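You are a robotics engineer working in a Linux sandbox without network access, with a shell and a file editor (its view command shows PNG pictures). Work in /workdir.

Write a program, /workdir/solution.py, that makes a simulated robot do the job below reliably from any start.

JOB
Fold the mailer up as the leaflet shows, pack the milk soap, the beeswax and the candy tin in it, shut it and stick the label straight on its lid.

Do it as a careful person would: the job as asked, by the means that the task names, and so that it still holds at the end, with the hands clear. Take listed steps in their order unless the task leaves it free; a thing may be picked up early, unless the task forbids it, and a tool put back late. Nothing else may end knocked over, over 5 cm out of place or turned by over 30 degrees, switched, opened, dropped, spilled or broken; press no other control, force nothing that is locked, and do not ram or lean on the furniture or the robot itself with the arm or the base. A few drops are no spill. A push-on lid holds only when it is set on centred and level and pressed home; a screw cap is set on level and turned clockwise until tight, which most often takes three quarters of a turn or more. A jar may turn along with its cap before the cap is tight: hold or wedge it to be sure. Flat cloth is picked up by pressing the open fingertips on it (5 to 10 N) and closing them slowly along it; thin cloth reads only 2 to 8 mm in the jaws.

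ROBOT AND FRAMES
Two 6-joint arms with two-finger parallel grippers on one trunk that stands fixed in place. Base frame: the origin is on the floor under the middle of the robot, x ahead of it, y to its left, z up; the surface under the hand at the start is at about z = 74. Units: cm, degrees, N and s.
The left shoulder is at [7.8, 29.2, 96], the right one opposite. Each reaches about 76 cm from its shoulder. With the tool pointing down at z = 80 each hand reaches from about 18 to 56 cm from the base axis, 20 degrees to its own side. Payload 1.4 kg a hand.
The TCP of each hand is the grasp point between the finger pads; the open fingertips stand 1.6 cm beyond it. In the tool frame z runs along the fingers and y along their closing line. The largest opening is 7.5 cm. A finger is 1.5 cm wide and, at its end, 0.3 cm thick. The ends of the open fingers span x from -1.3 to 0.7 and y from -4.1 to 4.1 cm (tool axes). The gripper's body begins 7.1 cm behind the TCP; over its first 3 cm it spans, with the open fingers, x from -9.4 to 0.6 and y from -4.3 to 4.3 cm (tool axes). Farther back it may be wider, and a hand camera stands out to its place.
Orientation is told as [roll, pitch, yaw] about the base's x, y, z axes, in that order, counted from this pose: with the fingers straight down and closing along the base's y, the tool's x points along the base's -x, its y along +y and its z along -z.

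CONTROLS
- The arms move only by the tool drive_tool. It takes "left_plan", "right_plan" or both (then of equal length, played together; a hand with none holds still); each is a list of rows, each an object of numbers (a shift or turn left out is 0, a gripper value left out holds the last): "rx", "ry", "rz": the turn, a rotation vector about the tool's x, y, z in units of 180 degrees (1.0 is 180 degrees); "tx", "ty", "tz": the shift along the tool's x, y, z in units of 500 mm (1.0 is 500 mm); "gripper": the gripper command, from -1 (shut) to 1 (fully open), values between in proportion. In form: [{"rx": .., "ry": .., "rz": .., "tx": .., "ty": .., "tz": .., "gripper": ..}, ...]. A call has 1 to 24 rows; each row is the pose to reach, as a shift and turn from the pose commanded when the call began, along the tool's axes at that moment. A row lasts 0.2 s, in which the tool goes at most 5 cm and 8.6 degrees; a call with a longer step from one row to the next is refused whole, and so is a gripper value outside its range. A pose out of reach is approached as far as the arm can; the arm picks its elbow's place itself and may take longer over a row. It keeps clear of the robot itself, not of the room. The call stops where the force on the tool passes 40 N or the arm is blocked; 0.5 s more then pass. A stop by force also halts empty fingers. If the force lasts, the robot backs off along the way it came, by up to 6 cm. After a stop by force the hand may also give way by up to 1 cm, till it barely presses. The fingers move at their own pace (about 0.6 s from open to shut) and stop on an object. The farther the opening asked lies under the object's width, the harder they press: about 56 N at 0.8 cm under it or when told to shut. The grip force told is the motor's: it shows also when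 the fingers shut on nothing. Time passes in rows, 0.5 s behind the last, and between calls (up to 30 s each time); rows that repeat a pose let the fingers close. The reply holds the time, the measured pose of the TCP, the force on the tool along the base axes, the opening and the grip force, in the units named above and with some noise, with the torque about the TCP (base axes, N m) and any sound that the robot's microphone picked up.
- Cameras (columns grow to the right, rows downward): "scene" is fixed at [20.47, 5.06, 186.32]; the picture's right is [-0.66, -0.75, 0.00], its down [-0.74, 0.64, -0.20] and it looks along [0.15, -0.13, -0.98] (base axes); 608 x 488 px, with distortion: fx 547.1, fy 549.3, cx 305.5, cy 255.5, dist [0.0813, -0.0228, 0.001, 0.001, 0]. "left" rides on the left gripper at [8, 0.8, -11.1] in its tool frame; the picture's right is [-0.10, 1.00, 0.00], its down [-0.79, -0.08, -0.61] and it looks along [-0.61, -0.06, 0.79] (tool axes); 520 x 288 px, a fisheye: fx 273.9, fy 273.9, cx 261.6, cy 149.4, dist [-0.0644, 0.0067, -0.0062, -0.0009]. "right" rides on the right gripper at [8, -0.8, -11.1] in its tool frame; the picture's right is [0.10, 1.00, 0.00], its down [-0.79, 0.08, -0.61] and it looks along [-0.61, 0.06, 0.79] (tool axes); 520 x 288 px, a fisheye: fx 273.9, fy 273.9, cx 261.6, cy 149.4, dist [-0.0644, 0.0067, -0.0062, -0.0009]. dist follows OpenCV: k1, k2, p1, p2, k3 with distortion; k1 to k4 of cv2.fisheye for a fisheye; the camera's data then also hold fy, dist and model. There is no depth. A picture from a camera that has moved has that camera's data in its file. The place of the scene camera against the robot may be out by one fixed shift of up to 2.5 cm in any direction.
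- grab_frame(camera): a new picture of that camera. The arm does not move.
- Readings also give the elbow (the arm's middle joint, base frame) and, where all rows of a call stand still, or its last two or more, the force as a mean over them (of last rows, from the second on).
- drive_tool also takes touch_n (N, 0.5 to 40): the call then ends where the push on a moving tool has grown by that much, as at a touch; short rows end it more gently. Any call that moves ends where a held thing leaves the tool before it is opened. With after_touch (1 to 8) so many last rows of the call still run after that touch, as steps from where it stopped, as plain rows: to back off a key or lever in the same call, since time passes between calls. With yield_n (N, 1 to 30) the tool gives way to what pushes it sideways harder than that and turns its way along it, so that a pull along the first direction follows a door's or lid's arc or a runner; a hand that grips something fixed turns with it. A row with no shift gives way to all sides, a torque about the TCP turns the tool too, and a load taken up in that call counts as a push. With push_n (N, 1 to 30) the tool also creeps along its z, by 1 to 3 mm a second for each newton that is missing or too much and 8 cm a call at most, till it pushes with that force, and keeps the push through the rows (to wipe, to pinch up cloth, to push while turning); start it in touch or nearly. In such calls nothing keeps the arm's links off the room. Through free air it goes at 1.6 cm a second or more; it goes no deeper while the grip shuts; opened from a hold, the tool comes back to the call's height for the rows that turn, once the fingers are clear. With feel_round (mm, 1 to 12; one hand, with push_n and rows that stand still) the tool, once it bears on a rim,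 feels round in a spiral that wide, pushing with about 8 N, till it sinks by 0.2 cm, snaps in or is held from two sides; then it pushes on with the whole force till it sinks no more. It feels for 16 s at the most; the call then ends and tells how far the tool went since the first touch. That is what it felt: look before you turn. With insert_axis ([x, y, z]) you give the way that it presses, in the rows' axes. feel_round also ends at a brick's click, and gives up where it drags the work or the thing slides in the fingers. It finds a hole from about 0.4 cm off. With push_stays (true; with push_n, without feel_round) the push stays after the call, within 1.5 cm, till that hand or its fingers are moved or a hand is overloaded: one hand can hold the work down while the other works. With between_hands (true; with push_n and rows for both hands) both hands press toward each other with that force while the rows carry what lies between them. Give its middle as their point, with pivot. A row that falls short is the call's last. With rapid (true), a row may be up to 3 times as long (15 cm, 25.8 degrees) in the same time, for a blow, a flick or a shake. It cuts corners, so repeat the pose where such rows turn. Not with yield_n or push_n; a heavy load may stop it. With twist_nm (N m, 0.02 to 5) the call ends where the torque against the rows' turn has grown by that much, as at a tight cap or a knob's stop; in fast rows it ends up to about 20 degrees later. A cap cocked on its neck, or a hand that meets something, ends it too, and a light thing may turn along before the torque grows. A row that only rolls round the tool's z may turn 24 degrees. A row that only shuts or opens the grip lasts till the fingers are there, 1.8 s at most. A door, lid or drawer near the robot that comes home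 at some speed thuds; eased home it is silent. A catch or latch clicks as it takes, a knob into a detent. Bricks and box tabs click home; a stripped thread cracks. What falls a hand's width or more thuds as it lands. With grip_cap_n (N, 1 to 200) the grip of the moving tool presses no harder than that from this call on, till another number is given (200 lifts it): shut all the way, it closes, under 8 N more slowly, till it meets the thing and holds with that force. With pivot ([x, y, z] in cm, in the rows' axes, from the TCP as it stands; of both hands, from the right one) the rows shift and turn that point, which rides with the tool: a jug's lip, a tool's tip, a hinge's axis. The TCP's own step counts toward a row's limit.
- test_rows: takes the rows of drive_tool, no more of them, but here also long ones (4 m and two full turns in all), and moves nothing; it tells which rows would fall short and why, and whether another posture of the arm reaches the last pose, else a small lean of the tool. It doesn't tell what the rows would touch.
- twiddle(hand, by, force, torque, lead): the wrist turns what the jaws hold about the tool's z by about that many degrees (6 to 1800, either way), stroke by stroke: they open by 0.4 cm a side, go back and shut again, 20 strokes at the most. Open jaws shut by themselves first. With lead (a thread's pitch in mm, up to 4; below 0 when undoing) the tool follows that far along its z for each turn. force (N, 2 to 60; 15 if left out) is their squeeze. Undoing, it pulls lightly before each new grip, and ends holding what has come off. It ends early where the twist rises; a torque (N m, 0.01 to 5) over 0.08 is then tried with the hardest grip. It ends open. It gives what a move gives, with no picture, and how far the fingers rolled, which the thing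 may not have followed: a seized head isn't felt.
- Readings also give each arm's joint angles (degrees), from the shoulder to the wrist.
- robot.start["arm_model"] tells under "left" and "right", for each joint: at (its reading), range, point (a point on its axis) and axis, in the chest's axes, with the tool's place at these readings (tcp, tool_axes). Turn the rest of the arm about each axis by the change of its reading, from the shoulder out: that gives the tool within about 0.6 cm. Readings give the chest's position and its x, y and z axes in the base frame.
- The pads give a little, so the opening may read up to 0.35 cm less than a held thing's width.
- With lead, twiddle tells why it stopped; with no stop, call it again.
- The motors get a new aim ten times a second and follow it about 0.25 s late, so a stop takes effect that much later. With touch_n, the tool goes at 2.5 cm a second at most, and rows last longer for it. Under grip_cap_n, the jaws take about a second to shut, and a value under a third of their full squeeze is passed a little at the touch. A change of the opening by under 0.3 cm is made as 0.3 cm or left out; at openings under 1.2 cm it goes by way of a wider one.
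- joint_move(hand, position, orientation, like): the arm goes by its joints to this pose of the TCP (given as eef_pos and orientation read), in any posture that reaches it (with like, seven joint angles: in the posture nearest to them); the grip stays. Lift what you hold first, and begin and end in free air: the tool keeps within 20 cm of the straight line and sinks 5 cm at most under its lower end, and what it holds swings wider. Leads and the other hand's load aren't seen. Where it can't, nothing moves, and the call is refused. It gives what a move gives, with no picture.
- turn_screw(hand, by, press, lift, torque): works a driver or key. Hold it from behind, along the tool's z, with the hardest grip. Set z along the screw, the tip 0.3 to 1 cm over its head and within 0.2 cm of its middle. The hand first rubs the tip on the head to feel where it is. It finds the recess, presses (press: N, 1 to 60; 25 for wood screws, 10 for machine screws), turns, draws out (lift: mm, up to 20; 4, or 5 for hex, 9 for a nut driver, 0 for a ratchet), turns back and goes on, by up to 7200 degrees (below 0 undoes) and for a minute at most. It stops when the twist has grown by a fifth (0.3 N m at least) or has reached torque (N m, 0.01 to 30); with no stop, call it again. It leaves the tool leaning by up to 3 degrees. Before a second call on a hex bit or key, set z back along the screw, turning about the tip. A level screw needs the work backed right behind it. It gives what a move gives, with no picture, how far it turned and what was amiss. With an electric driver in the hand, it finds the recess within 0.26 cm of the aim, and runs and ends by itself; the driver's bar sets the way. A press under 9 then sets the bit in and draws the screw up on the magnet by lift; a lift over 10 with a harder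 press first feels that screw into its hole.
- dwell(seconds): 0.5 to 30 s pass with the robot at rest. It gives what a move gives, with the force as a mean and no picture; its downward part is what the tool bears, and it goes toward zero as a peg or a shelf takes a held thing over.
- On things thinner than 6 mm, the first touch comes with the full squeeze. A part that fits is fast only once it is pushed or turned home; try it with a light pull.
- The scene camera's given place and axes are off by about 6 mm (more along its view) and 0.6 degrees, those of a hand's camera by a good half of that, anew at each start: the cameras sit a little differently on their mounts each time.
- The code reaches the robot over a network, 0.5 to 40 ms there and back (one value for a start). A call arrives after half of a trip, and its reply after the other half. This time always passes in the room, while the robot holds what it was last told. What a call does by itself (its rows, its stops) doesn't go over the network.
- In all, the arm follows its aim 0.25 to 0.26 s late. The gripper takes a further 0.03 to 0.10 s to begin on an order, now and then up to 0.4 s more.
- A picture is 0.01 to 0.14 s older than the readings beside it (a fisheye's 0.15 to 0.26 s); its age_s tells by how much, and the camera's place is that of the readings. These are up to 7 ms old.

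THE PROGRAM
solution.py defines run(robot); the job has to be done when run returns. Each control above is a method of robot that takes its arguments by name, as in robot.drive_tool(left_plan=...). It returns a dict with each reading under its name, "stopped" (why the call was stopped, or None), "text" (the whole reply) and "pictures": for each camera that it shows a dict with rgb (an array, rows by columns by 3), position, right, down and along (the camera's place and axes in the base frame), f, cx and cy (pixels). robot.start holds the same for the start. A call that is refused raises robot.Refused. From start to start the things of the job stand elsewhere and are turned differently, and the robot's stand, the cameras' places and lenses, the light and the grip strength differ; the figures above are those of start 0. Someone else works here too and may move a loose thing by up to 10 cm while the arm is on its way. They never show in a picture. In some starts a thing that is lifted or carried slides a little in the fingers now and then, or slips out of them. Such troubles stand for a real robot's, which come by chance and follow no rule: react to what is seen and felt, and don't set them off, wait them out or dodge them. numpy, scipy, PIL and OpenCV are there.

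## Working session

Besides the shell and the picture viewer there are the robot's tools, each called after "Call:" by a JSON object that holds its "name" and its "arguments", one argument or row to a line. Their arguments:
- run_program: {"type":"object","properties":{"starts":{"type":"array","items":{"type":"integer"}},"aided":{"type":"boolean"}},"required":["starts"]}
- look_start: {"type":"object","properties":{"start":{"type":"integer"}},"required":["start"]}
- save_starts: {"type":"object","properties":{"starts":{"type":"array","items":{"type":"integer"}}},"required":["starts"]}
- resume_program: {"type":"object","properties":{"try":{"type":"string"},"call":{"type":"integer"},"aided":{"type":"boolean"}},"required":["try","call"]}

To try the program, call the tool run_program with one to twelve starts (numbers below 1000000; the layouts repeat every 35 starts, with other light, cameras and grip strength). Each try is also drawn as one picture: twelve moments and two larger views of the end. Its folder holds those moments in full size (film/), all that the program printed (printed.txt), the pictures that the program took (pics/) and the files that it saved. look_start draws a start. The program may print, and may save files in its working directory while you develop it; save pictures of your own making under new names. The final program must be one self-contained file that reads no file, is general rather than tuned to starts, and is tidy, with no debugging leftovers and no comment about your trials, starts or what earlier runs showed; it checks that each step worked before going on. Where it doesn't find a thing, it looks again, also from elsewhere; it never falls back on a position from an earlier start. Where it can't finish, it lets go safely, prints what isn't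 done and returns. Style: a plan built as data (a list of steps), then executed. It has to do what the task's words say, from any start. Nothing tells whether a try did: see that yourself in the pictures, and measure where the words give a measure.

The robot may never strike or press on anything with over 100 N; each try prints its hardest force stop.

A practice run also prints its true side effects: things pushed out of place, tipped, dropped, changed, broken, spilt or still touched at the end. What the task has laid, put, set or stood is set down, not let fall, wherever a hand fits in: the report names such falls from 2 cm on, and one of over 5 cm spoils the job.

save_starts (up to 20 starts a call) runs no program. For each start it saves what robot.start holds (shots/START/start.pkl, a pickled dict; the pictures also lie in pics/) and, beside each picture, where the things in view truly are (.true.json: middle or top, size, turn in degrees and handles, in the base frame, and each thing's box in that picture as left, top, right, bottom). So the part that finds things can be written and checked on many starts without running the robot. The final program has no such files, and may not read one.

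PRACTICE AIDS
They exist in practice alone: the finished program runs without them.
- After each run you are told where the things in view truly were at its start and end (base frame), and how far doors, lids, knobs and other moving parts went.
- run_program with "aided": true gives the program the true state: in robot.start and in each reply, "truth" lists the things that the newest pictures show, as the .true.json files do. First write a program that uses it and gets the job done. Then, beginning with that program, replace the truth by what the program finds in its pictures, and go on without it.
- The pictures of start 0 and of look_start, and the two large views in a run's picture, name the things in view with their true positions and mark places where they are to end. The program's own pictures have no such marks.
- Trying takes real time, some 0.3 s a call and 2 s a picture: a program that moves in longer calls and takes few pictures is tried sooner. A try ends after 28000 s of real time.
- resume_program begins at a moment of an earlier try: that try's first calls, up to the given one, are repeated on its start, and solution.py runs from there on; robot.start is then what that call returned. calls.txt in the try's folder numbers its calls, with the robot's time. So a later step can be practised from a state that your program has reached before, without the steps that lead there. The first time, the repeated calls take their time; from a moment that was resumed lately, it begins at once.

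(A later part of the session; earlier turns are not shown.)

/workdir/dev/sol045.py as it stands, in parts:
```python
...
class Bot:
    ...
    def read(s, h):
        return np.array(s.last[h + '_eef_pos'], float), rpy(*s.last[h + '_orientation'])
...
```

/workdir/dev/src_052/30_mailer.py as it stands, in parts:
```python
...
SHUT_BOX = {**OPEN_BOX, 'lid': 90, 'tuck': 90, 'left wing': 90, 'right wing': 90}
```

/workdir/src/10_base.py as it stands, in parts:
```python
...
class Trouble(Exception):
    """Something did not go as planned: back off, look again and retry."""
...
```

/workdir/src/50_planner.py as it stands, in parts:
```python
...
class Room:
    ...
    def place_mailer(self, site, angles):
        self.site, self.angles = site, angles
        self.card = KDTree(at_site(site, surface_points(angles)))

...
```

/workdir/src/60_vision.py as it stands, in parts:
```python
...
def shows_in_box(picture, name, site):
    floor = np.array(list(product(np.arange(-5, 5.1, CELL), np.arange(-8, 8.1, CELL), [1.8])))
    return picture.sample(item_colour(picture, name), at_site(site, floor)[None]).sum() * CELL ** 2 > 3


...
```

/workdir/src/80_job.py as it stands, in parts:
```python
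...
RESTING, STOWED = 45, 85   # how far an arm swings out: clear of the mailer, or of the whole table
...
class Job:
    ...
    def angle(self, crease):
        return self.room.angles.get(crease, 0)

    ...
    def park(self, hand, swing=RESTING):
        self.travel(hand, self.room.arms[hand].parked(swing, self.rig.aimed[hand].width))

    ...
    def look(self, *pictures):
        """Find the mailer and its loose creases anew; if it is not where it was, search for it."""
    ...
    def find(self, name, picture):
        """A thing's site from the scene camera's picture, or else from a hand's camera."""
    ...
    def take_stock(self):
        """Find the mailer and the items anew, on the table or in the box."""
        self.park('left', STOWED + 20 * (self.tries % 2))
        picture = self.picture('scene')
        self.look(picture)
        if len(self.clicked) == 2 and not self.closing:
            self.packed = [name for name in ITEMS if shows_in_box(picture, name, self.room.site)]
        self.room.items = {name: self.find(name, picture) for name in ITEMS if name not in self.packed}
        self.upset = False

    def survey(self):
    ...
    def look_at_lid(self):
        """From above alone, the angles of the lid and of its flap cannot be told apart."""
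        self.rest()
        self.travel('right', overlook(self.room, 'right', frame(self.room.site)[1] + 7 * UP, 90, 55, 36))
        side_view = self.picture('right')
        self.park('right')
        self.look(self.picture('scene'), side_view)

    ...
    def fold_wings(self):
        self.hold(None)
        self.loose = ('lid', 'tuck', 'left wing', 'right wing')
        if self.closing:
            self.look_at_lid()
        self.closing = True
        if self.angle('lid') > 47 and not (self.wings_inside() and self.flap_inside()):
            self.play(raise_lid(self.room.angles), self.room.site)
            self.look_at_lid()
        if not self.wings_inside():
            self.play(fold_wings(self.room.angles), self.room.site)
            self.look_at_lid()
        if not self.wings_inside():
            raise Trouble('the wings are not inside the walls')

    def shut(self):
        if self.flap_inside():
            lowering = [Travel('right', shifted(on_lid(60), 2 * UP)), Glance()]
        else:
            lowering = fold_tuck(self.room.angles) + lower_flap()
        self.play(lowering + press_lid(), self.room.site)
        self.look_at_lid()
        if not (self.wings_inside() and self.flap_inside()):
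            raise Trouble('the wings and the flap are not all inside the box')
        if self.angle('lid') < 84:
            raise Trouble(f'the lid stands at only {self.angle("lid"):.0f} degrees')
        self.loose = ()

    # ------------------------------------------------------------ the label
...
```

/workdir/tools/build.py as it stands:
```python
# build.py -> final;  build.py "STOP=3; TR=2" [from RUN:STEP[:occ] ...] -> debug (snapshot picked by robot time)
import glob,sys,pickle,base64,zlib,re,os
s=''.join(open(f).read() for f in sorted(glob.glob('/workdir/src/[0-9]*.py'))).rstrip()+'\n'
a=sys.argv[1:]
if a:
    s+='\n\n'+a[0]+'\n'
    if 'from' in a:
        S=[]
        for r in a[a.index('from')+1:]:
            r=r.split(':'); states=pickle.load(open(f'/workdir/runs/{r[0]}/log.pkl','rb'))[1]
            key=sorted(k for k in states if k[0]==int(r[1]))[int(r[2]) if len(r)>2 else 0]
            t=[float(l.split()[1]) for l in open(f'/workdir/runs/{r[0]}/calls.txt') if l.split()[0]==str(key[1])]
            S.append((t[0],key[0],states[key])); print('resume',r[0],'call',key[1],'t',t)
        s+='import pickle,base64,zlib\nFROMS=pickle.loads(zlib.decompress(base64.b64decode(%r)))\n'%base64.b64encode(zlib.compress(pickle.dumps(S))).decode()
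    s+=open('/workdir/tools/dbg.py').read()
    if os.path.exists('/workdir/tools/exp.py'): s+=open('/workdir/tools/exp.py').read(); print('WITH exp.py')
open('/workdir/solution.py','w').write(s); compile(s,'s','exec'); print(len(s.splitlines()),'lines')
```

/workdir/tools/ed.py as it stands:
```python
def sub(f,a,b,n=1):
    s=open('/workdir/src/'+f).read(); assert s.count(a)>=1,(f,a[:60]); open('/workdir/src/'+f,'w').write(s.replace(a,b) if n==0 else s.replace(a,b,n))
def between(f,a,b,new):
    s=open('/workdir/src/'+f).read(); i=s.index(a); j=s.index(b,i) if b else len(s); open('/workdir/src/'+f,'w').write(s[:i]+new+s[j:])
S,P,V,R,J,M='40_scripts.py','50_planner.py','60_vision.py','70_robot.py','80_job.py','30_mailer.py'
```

```bash
cd /workdir && cat tools/dbg.py; ls tools; ls tools/exp.py; cat /tmp/i.py; cat tools/dry.py
```

```text
import pickle, time, sys, traceback
np.set_printoptions(precision=1, suppress=True, linewidth=200)
_G = globals(); STOP = _G.get('STOP', 99); TRIES = _G.get('TR', TRIES); FROM = None
TN = {'front wall': 'front', 'back wall': 'back', 'lid': 'lid', 'tuck flap': 'tuck'}
for _s in HANDS:
    for _a, _b in (('front ear', 'front ear'), ('back ear', 'back ear'), ('outer wall', 'outer'), ('wall top', 'top'), ('inner wall', 'inner'), ('lid wing', 'wing')): TN[_s + ' ' + _a] = _s + ' ' + _b
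short = lambda k: k[0].upper() + ''.join(w[0] for w in k.split()[1:]) if ' ' in k else k
class D: t0 = 0; things = {}; ang = {}; calls = 0; log = []; trace = []; job = None; pic = None; states = {}
def tr(*a): D.trace.append('%4.0f #%d ' % (D.job.rig.reply['time'], D.calls) + ' '.join(map(str, a)))
def pr(*a): tr(*a); print(D.trace[-1])
def tsite(n, d=90):
    t = D.things.get(n); return np.array([*t['centre'][:2], wrap(t['yaw'] + d)]) if t else np.zeros(3)
def angs(a): return ' '.join('%s %.0f' % (short(k), v) for k, v in sorted(a.items()) if abs(v) > 2.5)
def state(): return 'M%s t%s %s' % (tsite('mailer'), D.things.get('mailer', {}).get('tilt'), angs(D.ang)) if D.things else ''
def thing(n):
    t = D.things.get(n)
    if not t: return ''
    m = tsite('mailer'); return '%s inM %s yaw %.0f tilt %s' % (n, (np.array(t['centre']) - frame(m)[1]) @ frame(m)[0], wrap(t['yaw'] + 90 * (n == 'label') - m[2], 180), t['tilt'])
class Spy:
    def __init__(s, r):
        global FROM, PLAN
        s.r = r; s.start = r.start; s.Refused = r.Refused
        if 'FROMS' in _G:
            s.start = r.dwell(seconds=0.5); t, i, S = min(FROMS, key=lambda f: abs(f[0] + 0.8 - s.start['time'])); FROM = i, pickle.loads(S); FROM[1]['calls'] += 1
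        D.t0 = s.start['time']; PLAN = PLAN[FROM[0] if FROM else 0:STOP]
    def __getattr__(s, n):
        def f(**a):
            rep = getattr(s.r, n)(**a); D.calls += 1
            if rep.get('time', 0) > _G.get('TMAX', 1500) + D.t0: raise RuntimeError('time cap')
            for t in rep.get('truth', []):
                D.things[t['name']] = t
                if 'now' in t and t['name'][7:] in TN: D.ang[TN[t['name'][7:]]] = t['now']
            if rep.get('stopped') and 'left the tool' in rep['stopped']: tr('SLIP', rep['stopped'][:40], state())
            if rep.get('heard'): tr('HEARD', rep['heard'])
            if n == 'grab_frame': D.pic = (D.calls, a['camera'], {k: v for k, v in rep['pictures'][a['camera']].items() if k != 'rgb'})
            return rep
        return f
def snapshot(j):
    r, g = j.room, j.rig; plain = lambda x: tuple(x)
    return dict(room={k: getattr(r, k) for k in ('near', 'right', 'left', 'leaflet', 'label', 'items', 'site', 'angles')}, arms={h: (a.error, a.seat, a.seat_axes) for h, a in r.arms.items()},
                rig=dict(scene_pose=g.scene_pose, sent=g.sent, lag=g.lag, heard=g.heard, unsure=g.unsure), aimed={h: tuple(x) for h, x in g.aimed.items()},
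                job={k: v for k, v in vars(j).items() if k not in ('room', 'rig', 'holder', 'sights', 'overview', 'label_hold', 'failed_grips')}, label_hold=j.label_hold and tuple(j.label_hold), sights={h: [tuple(x) for x in v] for h, v in j.sights.items()},
                holder=j.holder and ('base' if j.holder is BASE_HOLD else j.holder.hand), calls=D.calls)
def note(kind, **k):
    D.log.append(pickle.loads(pickle.dumps(dict(kind=kind, pic=D.pic, things=D.things, ang=D.ang, state={a: b for a, b in snapshot(D.job).items() if a != 'sights'}, **k))))
def save():
    open('trace.txt', 'w').write('\n'.join(D.trace) + '\n'); pickle.dump((D.log, D.states), open('log.pkl', 'wb'))
_move = Rig.move
def _m(s, entry, site=None):
    try: _move(s, entry, site)
    finally:
        Q = frame(D.job.room.site)[0]; o = []
        for h in entry.goals: o.append('%s %s err%s F%s w%s g%.0f' % (h[0], (s.aimed[h].point - frame(D.job.room.site)[1]) @ Q, (s.contact(h) - s.aimed[h].point) @ Q, (np.array(s.reply[h + '_contact_force']) @ Q).round().astype(int), s.opening(h), s.reply[h + '_gripper_force']))
        tr('  ', *o, '|', state(), thing(D.job.carried))
Rig.move = _m
_Job = Job
class Job(_Job):
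    def __init__(s, robot):
        if FROM: robot.start = {**robot.start, 'pictures': {c: dict(position=[0, 0, 0], right=X, down=Y, along=UP) for c in ('scene', *HANDS)}}
        super().__init__(robot); D.job = s
        if FROM:
            S = FROM[1]; vars(s.room).update(S['room']); s.room.place_mailer(s.room.site, s.room.angles); vars(s.rig).update(S['rig']); vars(s).update(S['job']); D.calls = S['calls']
            for h, a in s.room.arms.items(): a.error, a.seat, a.seat_axes = S['arms'][h]; s.rig.aimed[h] = Goal(*S['aimed'][h]); s.sights[h] = [Sight(*x) for x in S['sights'][h]]
            s.overview = s.picture('scene'); s.label_hold = S.get('label_hold') and LabelHold(*S['label_hold'])
            s.holder = {None: None, 'base': BASE_HOLD, **WALL_HOLD}[S['holder']]
    def travel(s, hand, goal):
        n = D.calls; super().travel(hand, goal)
        if D.calls > n: tr('   travel', hand[0], goal.point, '|', state())
    def look(s, *a, **k):
        before = s.room.site, s.room.angles
        try: super().look(*a, **k)
        finally: note('look', before=before); tr(' LOOK', s.room.site, angs({k: s.room.angles.get(k, 0) for k in s.loose}), '| d', np.r_[s.room.site[:2] - tsite('mailer')[:2], wrap(s.room.site[2] - tsite('mailer')[2])], state())
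    def glance(s):
        try: return super().glance()
        finally: note('glance')
    def sighted(s, picture, name, *a):
        r = super().sighted(picture, name, *a); note('sighted', name=name, found=r, pose=(picture.position, picture.axes))
        t = tsite(name, 90 * (name == 'label')); tr(' SEEN', name, D.pic[1], r, '' if r is None else 'd %s' % np.r_[r[:2] - t[:2], wrap(r[2] - t[2], 180)]); return r
    def back_off(s):
        pr('TROUBLE', sys.exc_info()[1], '|', state()); s.rig.robot.grab_frame(camera='scene'); super().back_off()
_cal = calibrate
def calibrate(arm, sights):
    n = _cal(arm, sights); tr(' CAL', n, len(sights), arm.error); return n
_fl = fit_label
def fit_label(*a):
    r = _fl(*a); tr(' LABEL', r, 'expected', a[3], thing('label')); return r
_cp = choose_peeling
def choose_peeling(*a):
    r = _cp(*a); tr(' PEEL', tuple(r[0]), r[1:]); return r
_cs = choose_site
def choose_site(*a):
    r = _cs(*a); tr(' SITE', r[0], round(r[1], 2)); return r
def _wrap(i, st):
    def act(job, *a):
        D.states[i, D.calls] = pickle.dumps(snapshot(job)); tr('STEP', i, st.name); save(); st.action(job, *a)
    return st._replace(action=act)
PLAN = [_wrap(i, p) for i, p in enumerate(PLAN)]
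_run = run
def run(robot):
    try: _run(Spy(robot))
    except Exception: print(traceback.format_exc()[-900:]); tr(traceback.format_exc())
    finally: pr('END', state(), *[thing(n) for n in (*ITEMS, 'label') if STOP > 21]); save()
build.py
clr.py
dbg.py
drag.py
dry.py
ed.py
evalfind.py
evlook.py
kintest.py
lib.py
map.py
pics.py
showlook.py
sites.py
turn.py
tv.py
why.py
exec(open('/workdir/tools/lib.py').read())
import glob
from PIL import Image
LO=('lid','tuck','left wing','right wing')
for n in (14,15,17,18,20,21,22):
    run='052_start%d'%n; log,st=load(run); c0=min(k[1] for k in st if k[0]==24); c1=min([k[1] for k in st if k[0]==25]+[9999]); k=0
    for e in log:
        if e['kind']=='look' and c0<e['pic'][0]<=c1 and k<3:
            k+=1; r=room_of(e['state']); P=picture_of(run,e); P.keep_to_table(r); pics=[P]; call=e['pic'][0]
            for c in range(call-5,call):
                try: f=pic_path(run,c)
                except ValueError: continue
                if f.endswith('right.png'):
                    d=json.load(open(f[:-4]+'.json')); d=dict(d.get('camera',d)); d.setdefault('f',d.get('fx')); d['rgb']=np.array(Image.open(f).convert('RGB')); a=r.arms['right']
                    Q=Picture(d,*a.camera(a.camera_joints(*camera_pose(d)))); Q.keep_to_table(r); pics.append(Q)
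            for prior in ({**OPEN_BOX,'lid':38,'left wing':89,'right wing':89},SHUT_BOX):
                t=time.time(); site,ang,doubt=locate_mailer(pics,e['before'][0],prior,LO)
                print(n,call,len(pics),'est',[round(ang[k]) for k in LO],'true',[round(e['ang'][k]) for k in LO],'dsite',(site-e['before'][0]).round(1),'doubt %.2f %.1fs'%(doubt,time.time()-t))
# offline run on a fake robot with painted pictures:  dry.py STARTS [-v]
exec(open('/workdir/tools/lib.py').read())
V='-v' in sys.argv
class Fake:
    class Refused(Exception): pass
    def __init__(s,n):
        s.start=start(n); s.L=dict(s.start); s.T=truth(n); s.room=randerr(troom(n),n); s.n=n; s.t=0; s.calls=s.pics=0; s.job=None
        s.items={k:tsite(s.T[k],0) for k in ITEMS}; s.label=tsite(s.T['label']); s.site=tsite(s.T['mailer']); s.w={h:7.5 for h in HANDS}; s.worst={}
        for h in HANDS: seat(s.room.arms[h],h,n)
        s.P={h:(np.array(s.start[h+'_eef_pos']),reading(s.start,h)[1]) for h in HANDS}
    def q(s,h): p,R=s.P[h]; return s.room.arms[h].nominal_joints(p+1.6*R[:,2],R)
    def reply(s,**k):
        for h,(p,R) in s.P.items():
            s.L[h+'_eef_pos']=list(p); s.L[h+'_orientation']=list(Rotation.from_matrix(R@LEVEL).as_euler('xyz',degrees=True)); c=s.job.carried
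            s.L[h+'_grip_width']=max(s.w[h],ITEMS[c].width if c in ITEMS and h=='left' else .22)
        return dict(s.L,text='',stopped=None,time=s.t,heard='click',**k)
    def note(s,k,v):
        if v<0:
            f=sys._getframe(); o=[]
            while f:
                if f.f_code.co_filename.endswith('80_job.py'): o.append(f.f_code.co_name)
                f=f.f_back
            k=(k,'T' if 'travel' in o else 'M'); s.worst[k]=min(s.worst.get(k,0),round(float(v),1))
    def drive_tool(s,**a):
        P0=dict(s.P); n=max(len(a.get(h+'_plan',[])) for h in HANDS); s.calls+=1; s.t+=n*.2+.5; assert 0<n<=24
        for i in range(n):
            H={}
            for h in HANDS:
                if h+'_plan' in a:
                    r=a[h+'_plan'][i]; p0,R0=P0[h]; p=p0+R0@[r['tx'],r['ty'],r['tz']]*50; R=R0@rot(np.array([r['rx'],r['ry'],r['rz']])*180)
                    assert norm(p-s.P[h][0])<5 and norm(turn_between(R,s.P[h][1]))<8.6,'long row'
                    s.P[h]=p,R; s.w[h]=3.75*(r['gripper']+1)
                q,re=s.q(h); A=s.room.arms[h]; H[h]=A.hull(A.nominal(q),s.w[h])
                if h+'_plan' in a:
                    s.note(h[0]+'joint',joint_slack(q)-.01); s.note(h[0]+'reach',re-.01); s.note('trunk',s.room.trunk_clearance(H[h]))
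                    if s.job.room.site is not None and sys._getframe(3).f_code.co_name=='travel':
                        hh=A.hull(A.posture(q),s.w[h]); s.note(h[0]+'loose',s.job.room.loose_clearance(hh)); s.note(h[0]+'room',s.job.room.clearance(hh)+.5)
            s.note('gap',hull_gap(H['left'],H['right'])+.3)
        return s.reply()
    def joint_move(s,hand,position,orientation,like):
        s.P[hand]=np.array(position),Rotation.from_euler('xyz',orientation,degrees=True).as_matrix()@LEVEL; s.t+=1; return s.reply()
    def dwell(s,seconds): s.t+=seconds; return s.reply()
    def grab_frame(s,camera):
        d=dict(s.start['pictures'][camera]); s.pics+=1; j=s.job; r=s.room; P=Picture.__new__(Picture); P.lens=d
        if camera=='scene': P.position,P.axes=camera_pose(d)
        else:
            A=r.arms[camera]; q=s.q(camera)[0]; P.position,P.axes=A.camera(q); p,R=A.camera(q,np.zeros(17)); d.update(position=p,right=R[:,0],down=R[:,1],along=R[:,2])
        im=np.zeros_like(d['rgb']); im[:]=(170,130,90)
        def paint(pts,c):
            pts=np.concatenate([np.linspace(a,b,12) for a,b in zip(pts,np.roll(pts,-1,0))]); cv2.fillPoly(im,[np.round(P.project(pts)*16).astype(np.int32)],c,cv2.LINE_AA,4)
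        def box(site,L,W,z): return at_site(site,np.c_[footprint(L,W),np.full(len(footprint(L,W)),z)])
        for x in np.arange(0,70,10):
            for y in np.arange(0,130,10):
                b=box([r.near+x+5,RIGHT[s.n]+y+5,0],10.3,10.4,0)
                if (((b-P.position)@P.axes)[:,2]>-2).all(): paint(b,(105,138,120))
        l=r.leaflet; paint(np.array([[l[0]+l[2]*y+z*.58,l[1]+y,74+z] for y,z in ((-21,0),(21,0),(21,26),(-21,26))]),(240,240,235))
        for z in np.arange(0,7.6,1.5): paint(box(s.label+np.r_[heading(s.label[2])[:2]*3.8,0],12,12.01,z),(50,52,60))
        if not s.peeled: paint(box(s.label,9,6,7.5),(240,240,245))
        site,ang=(s.site,{}) if j.room.site is None else (s.site,s.ang)
        for pts in np.split(mailer_shape(site,ang).points+UP*.1,RIM_SPLITS): cv2.fillPoly(im,[np.round(P.project(pts)*16).astype(np.int32)],(215,165,105),cv2.LINE_AA,4)
        for k,t in s.items.items():
            if ang.get('lid',0)>30: break
            for z in (0,1,ITEMS[k].height): paint(box(t,*ITEMS[k][:2],z),{'m':(165,215,185),'b':(235,200,60),'c':(215,70,60)}[k[0]])
        if s.peeled=='hand':
            _,ax,mid=label_over_lid(choose_laying(j.room,j.label_hold)[0],3); paint(at_site(site,np.c_[footprint(9,6),np.zeros(4)]@ax.T+mid),(240,240,245))
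        if s.peeled=='lid': paint(box(site,9,6,6.6),(240,240,245))
        d['rgb']=im; return s.reply(pictures={camera:d})
    peeled=False; ang={}
_Job=Job
class Job(_Job):
    def __init__(s,robot):
        super().__init__(robot); robot.job=s; s.F=robot; pm=s.room.place_mailer
        def hook(site,angles):
            fn=sys._getframe(1).f_code.co_name
            if fn=='shift': robot.site=site; V and print('    at',site)
            if fn=='play': robot.ang={**robot.ang,**{k:v for k,v in angles.items() if s.room.angles.get(k)!=v}}
            pm(site,angles)
        s.room.place_mailer=hook
    def take(s,name,site,lean): super().take(name,site,lean); del s.F.items[name]; V and print('    take',name,site,lean)
    def play(s,script,site):
        super().play(script,site)
        if sys._getframe(1).f_code.co_name=='relocate':
            name=sys._getframe(1).f_locals['name']; s.F.items[name]=site if s.carried else site-np.r_[10*heading(site[2])[:2],0]; V and print('    moved' if s.carried else '    raked',name,s.F.items[name]); s.F.moved+=name[0] if s.carried else name[0].upper()
        if sys._getframe(1).f_code.co_name=='fetch_label' and len(script)>1: s.F.peeled='hand'; print('   peel',[sys._getframe(1).f_locals[k] for k in ('hold','pitch','pull')])
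        if sys._getframe(1).f_code.co_name=='lay_label' and len(script)>1: s.F.peeled='lid'
        if sys._getframe(1).f_code.co_name=='pack':
            name=sys._getframe(1).f_locals['name']; s.F.items[name]=np.r_[at_site(site,np.array([[.35,ITEMS[name].place[1],0]]))[0,:2],site[2]]
def wrapstep(st):
    def act(job,*a):
        F=job.F; t,c=F.t,time.process_time(); F.worst={}
        try: st.action(job,*a)
        finally:
            if V or any(v<-.5 for v in F.worst.values()): print(' %-42s %4.0fs cpu %4.1f'%(st.name,F.t-t,time.process_time()-c),' '.join('%s/%s %.1f'%(*k,v) for k,v in F.worst.items()))
        if st.action is _Job.bring: F.sites.append(str(F.site.round().astype(int)))
    return st._replace(action=act)
PLAN=[wrapstep(p) for p in PLAN]
for n in eval(sys.argv[1]):
    F=Fake(n); F.sites=[]; F.moved=''; c=time.process_time(); run(F); print('== %d sim %.0fs cpu %.0fs calls %d pics %d'%(n,F.t,time.process_time()-c,F.calls,F.pics),*F.sites,F.moved,flush=True)ls: cannot access 'tools/exp.py': No such file or directory
```

```bash
cd /workdir && cat > /tmp/e.py <<'EOF'
exec(open('/workdir/tools/ed.py').read())
sub(J,'''        self.park('left', STOWED + 20 * (self.tries % 2))
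        picture = self.picture('scene')
        self.look(picture)
        if len(self.clicked) == 2 and not self.closing:
            self.packed = [name for name in ITEMS if shows_in_box(picture, name, self.room.site)]
        self.room.items = {name: self.find(name, picture) for name in ITEMS if name not in self.packed}
        self.upset = False
''','''        if 'lid' in self.loose:
            self.look_at_lid()
        else:
            self.park('left', STOWED + 20 * (self.tries % 2))
            picture = self.picture('scene')
            self.look(picture)
            if len(self.clicked) == 2 and not self.closing:
                self.packed = [name for name in ITEMS if shows_in_box(picture, name, self.room.site)]
            self.room.items = {name: self.find(name, picture)
                               for name in ITEMS if name not in self.packed}
        self.upset = False
''')
sub(J,'''        self.loose = ('lid', 'tuck', 'left wing', 'right wing')
        if self.closing:
            self.look_at_lid()
        self.closing = True
''','''        self.closing, self.loose = True, ('lid', 'tuck', 'left wing', 'right wing')
''')
sub(J,'''        if self.angle('lid') < 84:
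            raise Trouble(f'the lid stands at only {self.angle("lid"):.0f} degrees')
        self.loose = ()
''','''        if self.angle('lid') < 80:
            raise Trouble(f'the lid stands at only {self.angle("lid"):.0f} degrees')
        self.loose = ()
        self.room.place_mailer(self.room.site, SHUT_BOX)
        self.look()
''')
EOF
python3 /tmp/e.py; (timeout 560 python3 tools/dry.py "[5,10,11,13]" > /tmp/d1.txt 2>&1 &); timeout 560 python3 tools/dry.py "[15,20,26,16]" > /tmp/d2.txt 2>&1; sleep 10; cat /tmp/d1.txt /tmp/d2.txt
```

```text
   peel [LabelHold(yaw=0, side=-1), 28, 4]
The label lies 0.1 cm off the middle of the lid, turned by 0 degrees.
The mailer is folded, packed, shut and labelled.
== 5 sim 987s cpu 93s calls 395 pics 82 [38 14 90] [40 16  6] [42  0  0] [44 -2  0] [44 -2  0] mbc
 turn the blank across the table              94s cpu 21.5 trunk/M -0.8
   peel [LabelHold(yaw=0, side=-1), 20, 4]
The label lies 0.1 cm off the middle of the lid, turned by 0 degrees.
The mailer is folded, packed, shut and labelled.
== 10 sim 928s cpu 55s calls 372 pics 78 [40 14 96] [38 16 12] [50  4 12] [46 -6  0] [46 -6  0] mbc
   peel [LabelHold(yaw=-10, side=-1), 52, 8]
The label lies 0.1 cm off the middle of the lid, turned by 0 degrees.
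The mailer is folded, packed, shut and labelled.
== 11 sim 922s cpu 55s calls 374 pics 78 [42 10 90] [40 12  6] [50  2 12] [44 -4  0] [44 -4  0] mbc
   peel [LabelHold(yaw=0, side=-1), 20, 8]
The label lies 0.0 cm off the middle of the lid, turned by 0 degrees.
The mailer is folded, packed, shut and labelled.
== 13 sim 1017s cpu 107s calls 401 pics 83 [ 42  14 102] [36 20 18] [54  2 18] [46  0  0] [46  0  0] mbc
   peel [LabelHold(yaw=30, side=1), 52, 8]
 peel the label off                           15s cpu  1.3 trunk/M -1.3
The label lies 0.1 cm off the middle of the lid, turned by 0 degrees.
The mailer is folded, packed, shut and labelled.
== 15 sim 1020s cpu 110s calls 405 pics 84 [42 14 96] [40 14  6] [46  0  6] [44  0  0] [44  0  0] mbc
   peel [LabelHold(yaw=0, side=-1), 20, 4]
The label lies 0.1 cm off the middle of the lid, turned by 0 degrees.
The mailer is folded, packed, shut and labelled.
== 20 sim 958s cpu 79s calls 377 pics 79 [40 14 90] [38 18  6] [50  2 12] [44  0  0] [44  0  0] mc
   peel [LabelHold(yaw=0, side=-1), 28, 4]
The label lies 0.1 cm off the middle of the lid, turned by 0 degrees.
The mailer is folded, packed, shut and labelled.
== 26 sim 1006s cpu 69s calls 403 pics 82 [48  6 90] [44 10  0] [44 10  0] [46  0  0] [46  0  0] cMmB
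   peel [LabelHold(yaw=0, side=-1), 20, 8]
The label lies 0.0 cm off the middle of the lid, turned by 0 degrees.
The mailer is folded, packed, shut and labelled.
== 16 sim 984s cpu 75s calls 391 pics 79 [46  8 90] [42 12  0] [42 12  0] [44 -2  0] [44 -2  0] CcB
```

```bash
cd /workdir && grep -n "if 'lid' in self.loose" src/80_job.py && python3 tools/build.py "STOP=99; TR=4; TMAX=1700" && python3 -c "import ast;ast.parse(open('solution.py').read());print('ok')" && cp -r src dev/src_053
```

```text
169:        if 'lid' in self.loose:
2594 lines
ok
```

Call:
{"name": "run_program", "arguments": {
  "starts": [0,1,2,3,4,5,6,7,8,9,10,11],
  "aided": true
}}

```text
start 0: the program ran to its end; ended at 1112 s after 523 calls; force stops 0; side effects: none; picture: runs/053_start0/film.png
truly, at the start (base frame, cm): mailer middle [33.0, 0.0, 74.1], turned -77.0 degrees; milk soap middle [46.2, 25.9, 75.0], turned 151.0 degrees; mailer inside top [33.3, 0.1, 74.3], turned -77.0 degrees; beeswax middle [61.9, 18.4, 74.8], turned 33.0 degrees; candy tin middle [34.1, 38.8, 74.9], turned -42.0 degrees; label middle [40.0, -45.0, 81.5], turned -114.0 degrees; mailer front wall middle [24.3, -2.0, 74.1], turned to 0.0 degrees (shut 90.0, open 0.0); mailer right front ear middle [27.0, -13.2, 74.1], turned to -0.0 degrees (shut 90.0, open 0.0); mailer right outer wall middle [35.8, -12.2, 74.1], turned to -0.0 degrees (shut 90.0, open 0.0); mailer right wall top middle [36.6, -15.7, 74.1], turned to 0.0 degrees (shut 90.0, open 0.0); mailer left front ear middle [21.8, 9.2, 74.1], turned to -0.0 degrees (shut 90.0, open 0.0); mailer left inner wall middle [28.5, 19.2, 74.1], turned to 0.0 degrees (shut 90.0, open 0.0); mailer left wall top middle [29.3, 15.8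, 74.1], turned to 0.0 degrees (shut 90.0, open 0.0); mailer left outer wall middle [30.1, 12.3, 74.1], turned to -0.0 degrees (shut 90.0, open 0.0); mailer back wall middle [41.6, 2.0, 74.1], turned to -0.0 degrees (shut 90.0, open 0.0); mailer right inner wall middle [37.4, -19.2, 74.1], turned to 0.0 degrees (shut 90.0, open 0.0)
truly, at the end (base frame, cm): mailer middle [44.1, -3.4, 74.1], turned -90.0 degrees; milk soap middle [44.2, -8.1, 75.3], turned -177.0 degrees; mailer inside top [44.5, -3.4, 74.3], turned -90.0 degrees; beeswax middle [43.8, 2.5, 75.1], turned -6.0 degrees; candy tin middle [43.3, -2.4, 75.2], turned -124.0 degrees; label middle [40.0, -45.0, 81.5], turned -114.0 degrees; label feeder middle [43.5, -46.5, 77.7], turned -114.0 degrees; mailer right lid wing middle [46.0, -12.9, 85.2], turned to 55.5 degrees (shut 90.0, open 0.0)
truly, parts that move: mailer front wall turns from 90 (shut) to 0 (open) degrees: 0 at the start, 0 to 145 on the way, 90.3 at the end; mailer right front ear turns from 90 (shut) to 0 (open) degrees: -0 at the start, -23.2 to 161 on the way, 89.5 at the end; mailer right outer wall turns from 90 (shut) to 0 (open) degrees: -0 at the start, -0 to 90.4 on the way, 89.6 at the end; mailer right wall top turns from 90 (shut) to 0 (open) degrees: 0 at the start, 0 to 97.8 on the way, 89.1 at the end; mailer left front ear turns from 90 (shut) to 0 (open) degrees: -0 at the start, -23.2 to 159.9 on the way, 89.5 at the end; mailer left inner wall turns from 90 (shut) to 0 (open) degrees: 0 at the start, 0 to 111.3 on the way, 90.6 at the end; mailer left wall top turns from 90 (shut) to 0 (open) degrees: 0 at the start, 0 to 98.3 on the way, 88.7 at the end; mailer left outer wall turns from 90 (shut) to 0 (open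) degrees: -0 at the start, -0 to 90.4 on the way, 89.6 at the end
Trouble in "fold the wings in": the wings are not inside the walls
 926 #427 TROUBLE the wings are not inside the walls | M[43.7 -3.9 -1. ] t0 back 91 front 90 Lbe 90 Lfe 90 Li 91 Lo 90 Lt 89 Lw 52 lid 17 Rbe 90 Rfe 90 Ri 90 Ro 90 Rt 89 Rw 52
Trouble in "fold the wings in": the wings are not inside the walls
 987 #458 TROUBLE the wings are not inside the walls | M[43.8 -4.  -1. ] t0 back 91 front 90 Lbe 90 Lfe 90 Li 91 Lo 90 Lt 89 Lw 54 lid 17 Rbe 90 Rfe 90 Ri 90 Ro 90 Rt 89 Rw 54
Trouble in "fold the wings in": the wings are not inside the walls
1048 #489 TROUBLE the wings are not inside the walls | M[43.9 -3.7  0. ] t0 back 91 front 90 Lbe 90 Lfe 90 Li 91 Lo 90 Lt 89 Lw 63 lid 18 Rbe 90 Rfe 90 Ri 90 Ro 90 Rt 89 Rw 55
Trouble in "fold the wings in": the wings are not inside the walls
1110 #520 TROUBLE the wings are not inside the walls | M[44.1 -3.4  0. ] t0 back 91 front 90 Lbe 90 Lfe 90 Li 91 Lo 90 Lt 89 Lw 63 lid 18 Rbe 90 Rfe 90 Ri 90 Ro 90 Rt 89 Rw 56
Not done: fold the wings in; shut the lid with its flap inside; peel the label off; lay the label on the lid; press the label down
1112 #523 END M[44.1 -3.4  0. ] t0 back 91 front 90 Lbe 90 Lfe 90 Li 91 Lo 90 Lt 89 Lw 63 lid 18 Rbe 90 Rfe 90 Ri 90 Ro 90 Rt 89 Rw 56 milk soap inM [ 0.1 -4.7  1.3] yaw 3 tilt 0 beeswax inM [-0.3  5.9  1.1] yaw -6 tilt 0 candy tin inM [-0.8  1.   1.2] yaw 56 tilt 0 label inM [ -4.1 -41.6   7.5] yaw -24 tilt 0

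start 1: the program ran to its end; ended at 1311 s after 575 calls; force stops 0; side effects: none; picture: runs/053_start1/film.png
truly, at the start (base frame, cm): mailer middle [25.2, -2.1, 74.1], turned -76.0 degrees; milk soap middle [49.1, 21.9, 75.0], turned 170.0 degrees; mailer inside top [25.6, -2.0, 74.3], turned -76.0 degrees; beeswax middle [30.3, 29.2, 74.8], turned -46.0 degrees; candy tin middle [56.0, 32.4, 74.9], turned 59.0 degrees; label middle [39.0, -42.4, 81.5], turned -92.0 degrees; mailer right outer wall middle [28.2, -14.3, 74.1], turned to -0.0 degrees (shut 90.0, open 0.0); mailer back wall middle [33.8, 0.0, 74.1], turned to -0.0 degrees (shut 90.0, open 0.0); mailer front wall middle [16.6, -4.2, 74.1], turned to -0.0 degrees (shut 90.0, open 0.0); mailer right back ear middle [36.5, -11.2, 74.1], turned to 0.0 degrees (shut 90.0, open 0.0); mailer right wall top middle [29.1, -17.8, 74.1], turned to 0.0 degrees (shut 90.0, open 0.0); mailer right front ear middle [19.4, -15.4, 74.1], turned to -0.0 degrees (shut 90.0, open 0.0); mailer right inner wall middle [29.9, -21.2, 74.1], turned to 0.0 degrees (shut 90.0, open 0.0); mailer left outer wall middle [22.2, 10.1, 74.1], turned to -0.0 degrees (shut 90.0, open 0.0); mailer right lid wing middle [44.9, -8.2, 74.1], turned to 0.0 degrees (shut 90.0, open 0.0); mailer lid middle [42.3, 2.1, 74.1], turned to -0.0 degrees (shut 90.0, open 0.0)
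truly, at the end (base frame, cm): mailer middle [44.0, -2.6, 74.1], turned -92.0 degrees; milk soap middle [44.1, -7.3, 75.3], turned 179.0 degrees; mailer inside top [44.4, -2.7, 74.3], turned -92.0 degrees; beeswax middle [44.4, 3.3, 75.1], turned -7.0 degrees; candy tin middle [43.1, -1.5, 75.2], turned 52.0 degrees; label middle [39.0, -42.4, 81.5], turned -92.0 degrees; label feeder middle [42.8, -42.5, 77.7], turned -92.0 degrees; mailer right lid wing middle [45.4, -12.0, 85.2], turned to 62.4 degrees (shut 90.0, open 0.0); mailer right wall top middle [43.7, -11.7, 80.7], turned to 88.0 degrees (shut 90.0, open 0.0)
truly, parts that move: mailer right outer wall turns from 90 (shut) to 0 (open) degrees: -0 at the start, -0 to 90.4 on the way, 89.6 at the end; mailer back wall turns from 90 (shut) to 0 (open) degrees: -0 at the start, -0 to 145.9 on the way, 91 at the end; mailer front wall turns from 90 (shut) to 0 (open) degrees: -0 at the start, -0 to 145.3 on the way, 90.2 at the end; mailer right back ear turns from 90 (shut) to 0 (open) degrees: 0 at the start, -25.9 to 148.2 on the way, 89.5 at the end; mailer right wall top turns from 90 (shut) to 0 (open) degrees: 0 at the start, 0 to 90.8 on the way, 88 at the end; mailer right front ear turns from 90 (shut) to 0 (open) degrees: -0 at the start, -24.1 to 160.7 on the way, 89.5 at the end; mailer right inner wall turns from 90 (shut) to 0 (open) degrees: 0 at the start, 0 to 111.3 on the way, 91.4 at the end; mailer left outer wall turns from 90 (shut) to 0 (open) degrees: -0 at the start, -0 to 90.4 on the way, 89.6 at the end
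Trouble in "turn the blank across the table": the milk soap has moved
  84 #36 TROUBLE the milk soap has moved | M[25.2 -2.1 14. ] t0 
Trouble in "fold the wings in": the wings are not inside the walls
1122 #479 TROUBLE the wings are not inside the walls | M[43.9 -2.3  0. ] t0 back 91 front 90 Lbe 90 Lfe 90 Li 90 Lo 90 Lt 89 Lw 51 lid 17 Rbe 90 Rfe 90 Ri 91 Ro 90 Rt 88 Rw 51
Trouble in "fold the wings in": the wings are not inside the walls
1185 #510 TROUBLE the wings are not inside the walls | M[43.8 -2.4 -1. ] t0 back 91 front 90 Lbe 90 Lfe 90 Li 90 Lo 90 Lt 89 Lw 54 lid 17 Rbe 90 Rfe 90 Ri 91 Ro 90 Rt 88 Rw 53
Trouble in "fold the wings in": the wings are not inside the walls
1247 #541 TROUBLE the wings are not inside the walls | M[43.9 -2.4 -1. ] t0 back 91 front 90 Lbe 90 Lfe 90 Li 90 Lo 90 Lt 89 Lw 55 lid 17 Rbe 90 Rfe 90 Ri 91 Ro 90 Rt 88 Rw 54
Trouble in "fold the wings in": the wings are not inside the walls
1309 #572 TROUBLE the wings are not inside the walls | M[44.  -2.6 -2. ] t0 back 91 front 90 Lbe 90 Lfe 90 Li 90 Lo 90 Lt 89 Lw 55 lid 17 Rbe 90 Rfe 90 Ri 91 Ro 90 Rt 88 Rw 62
Not done: fold the wings in; shut the lid with its flap inside; peel the label off; lay the label on the lid; press the label down
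1311 #575 END M[44.  -2.6 -2. ] t0 back 91 front 90 Lbe 90 Lfe 90 Li 90 Lo 90 Lt 89 Lw 55 lid 17 Rbe 90 Rfe 90 Ri 91 Ro 90 Rt 88 Rw 62 milk soap inM [ 0.3 -4.7  1.3] yaw 1 tilt 0 beeswax inM [0.2 5.9 1.1] yaw -5 tilt 0 candy tin inM [-0.9  1.1  1.2] yaw 54 tilt 0 label inM [ -3.6 -40.    7.5] yaw 0 tilt 0

start 2: the program ran to its end; ended at 1125 s after 518 calls; force stops 0; side effects: none; picture: runs/053_start2/film.png
truly, at the start (base frame, cm): mailer middle [38.2, 9.4, 74.1], turned -90.0 degrees; milk soap middle [57.4, 47.5, 75.0], turned 2.0 degrees; mailer inside top [38.6, 9.4, 74.3], turned -90.0 degrees; beeswax middle [51.8, 34.0, 74.8], turned -124.0 degrees; candy tin middle [60.3, 29.4, 74.9], turned -157.0 degrees; label middle [59.2, -28.2, 81.5], turned -94.0 degrees; mailer right front ear middle [29.4, -2.0, 74.1], turned to -0.0 degrees (shut 90.0, open 0.0); mailer front wall middle [29.4, 9.5, 74.1], turned to 0.0 degrees (shut 90.0, open 0.0); mailer right outer wall middle [38.1, -3.2, 74.1], turned to -0.0 degrees (shut 90.0, open 0.0); mailer right wall top middle [38.1, -6.7, 74.1], turned to 0.0 degrees (shut 90.0, open 0.0); mailer right inner wall middle [38.1, -10.3, 74.1], turned to 0.0 degrees (shut 90.0, open 0.0); mailer left front ear middle [29.5, 21.0, 74.1], turned to -0.0 degrees (shut 90.0, open 0.0); mailer right back ear middle [46.9, -2.1, 74.1], turned to 0.0 degrees (shut 90.0, open 0.0); mailer left inner wall middle [38.4, 29.2, 74.1], turned to 0.0 degrees (shut 90.0, open 0.0); mailer left wall top middle [38.3, 25.6, 74.1], turned to 0.0 degrees (shut 90.0, open 0.0); mailer left outer wall middle [38.3, 22.0, 74.1], turned to -0.0 degrees (shut 90.0, open 0.0)
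truly, at the end (base frame, cm): mailer middle [43.6, -2.2, 74.1], turned -89.0 degrees; milk soap middle [43.9, -6.5, 75.3], turned 1.0 degrees; mailer inside top [44.0, -2.2, 74.3], turned -89.0 degrees; beeswax middle [43.5, 3.1, 75.1], turned 177.0 degrees; candy tin middle [43.6, -1.8, 75.2], turned -173.0 degrees; label middle [59.2, -28.2, 81.5], turned -94.0 degrees; mailer right lid wing middle [45.5, -11.5, 85.2], turned to 62.7 degrees (shut 90.0, open 0.0); mailer right wall top middle [43.8, -11.3, 80.7], turned to 89.0 degrees (shut 90.0, open 0.0)
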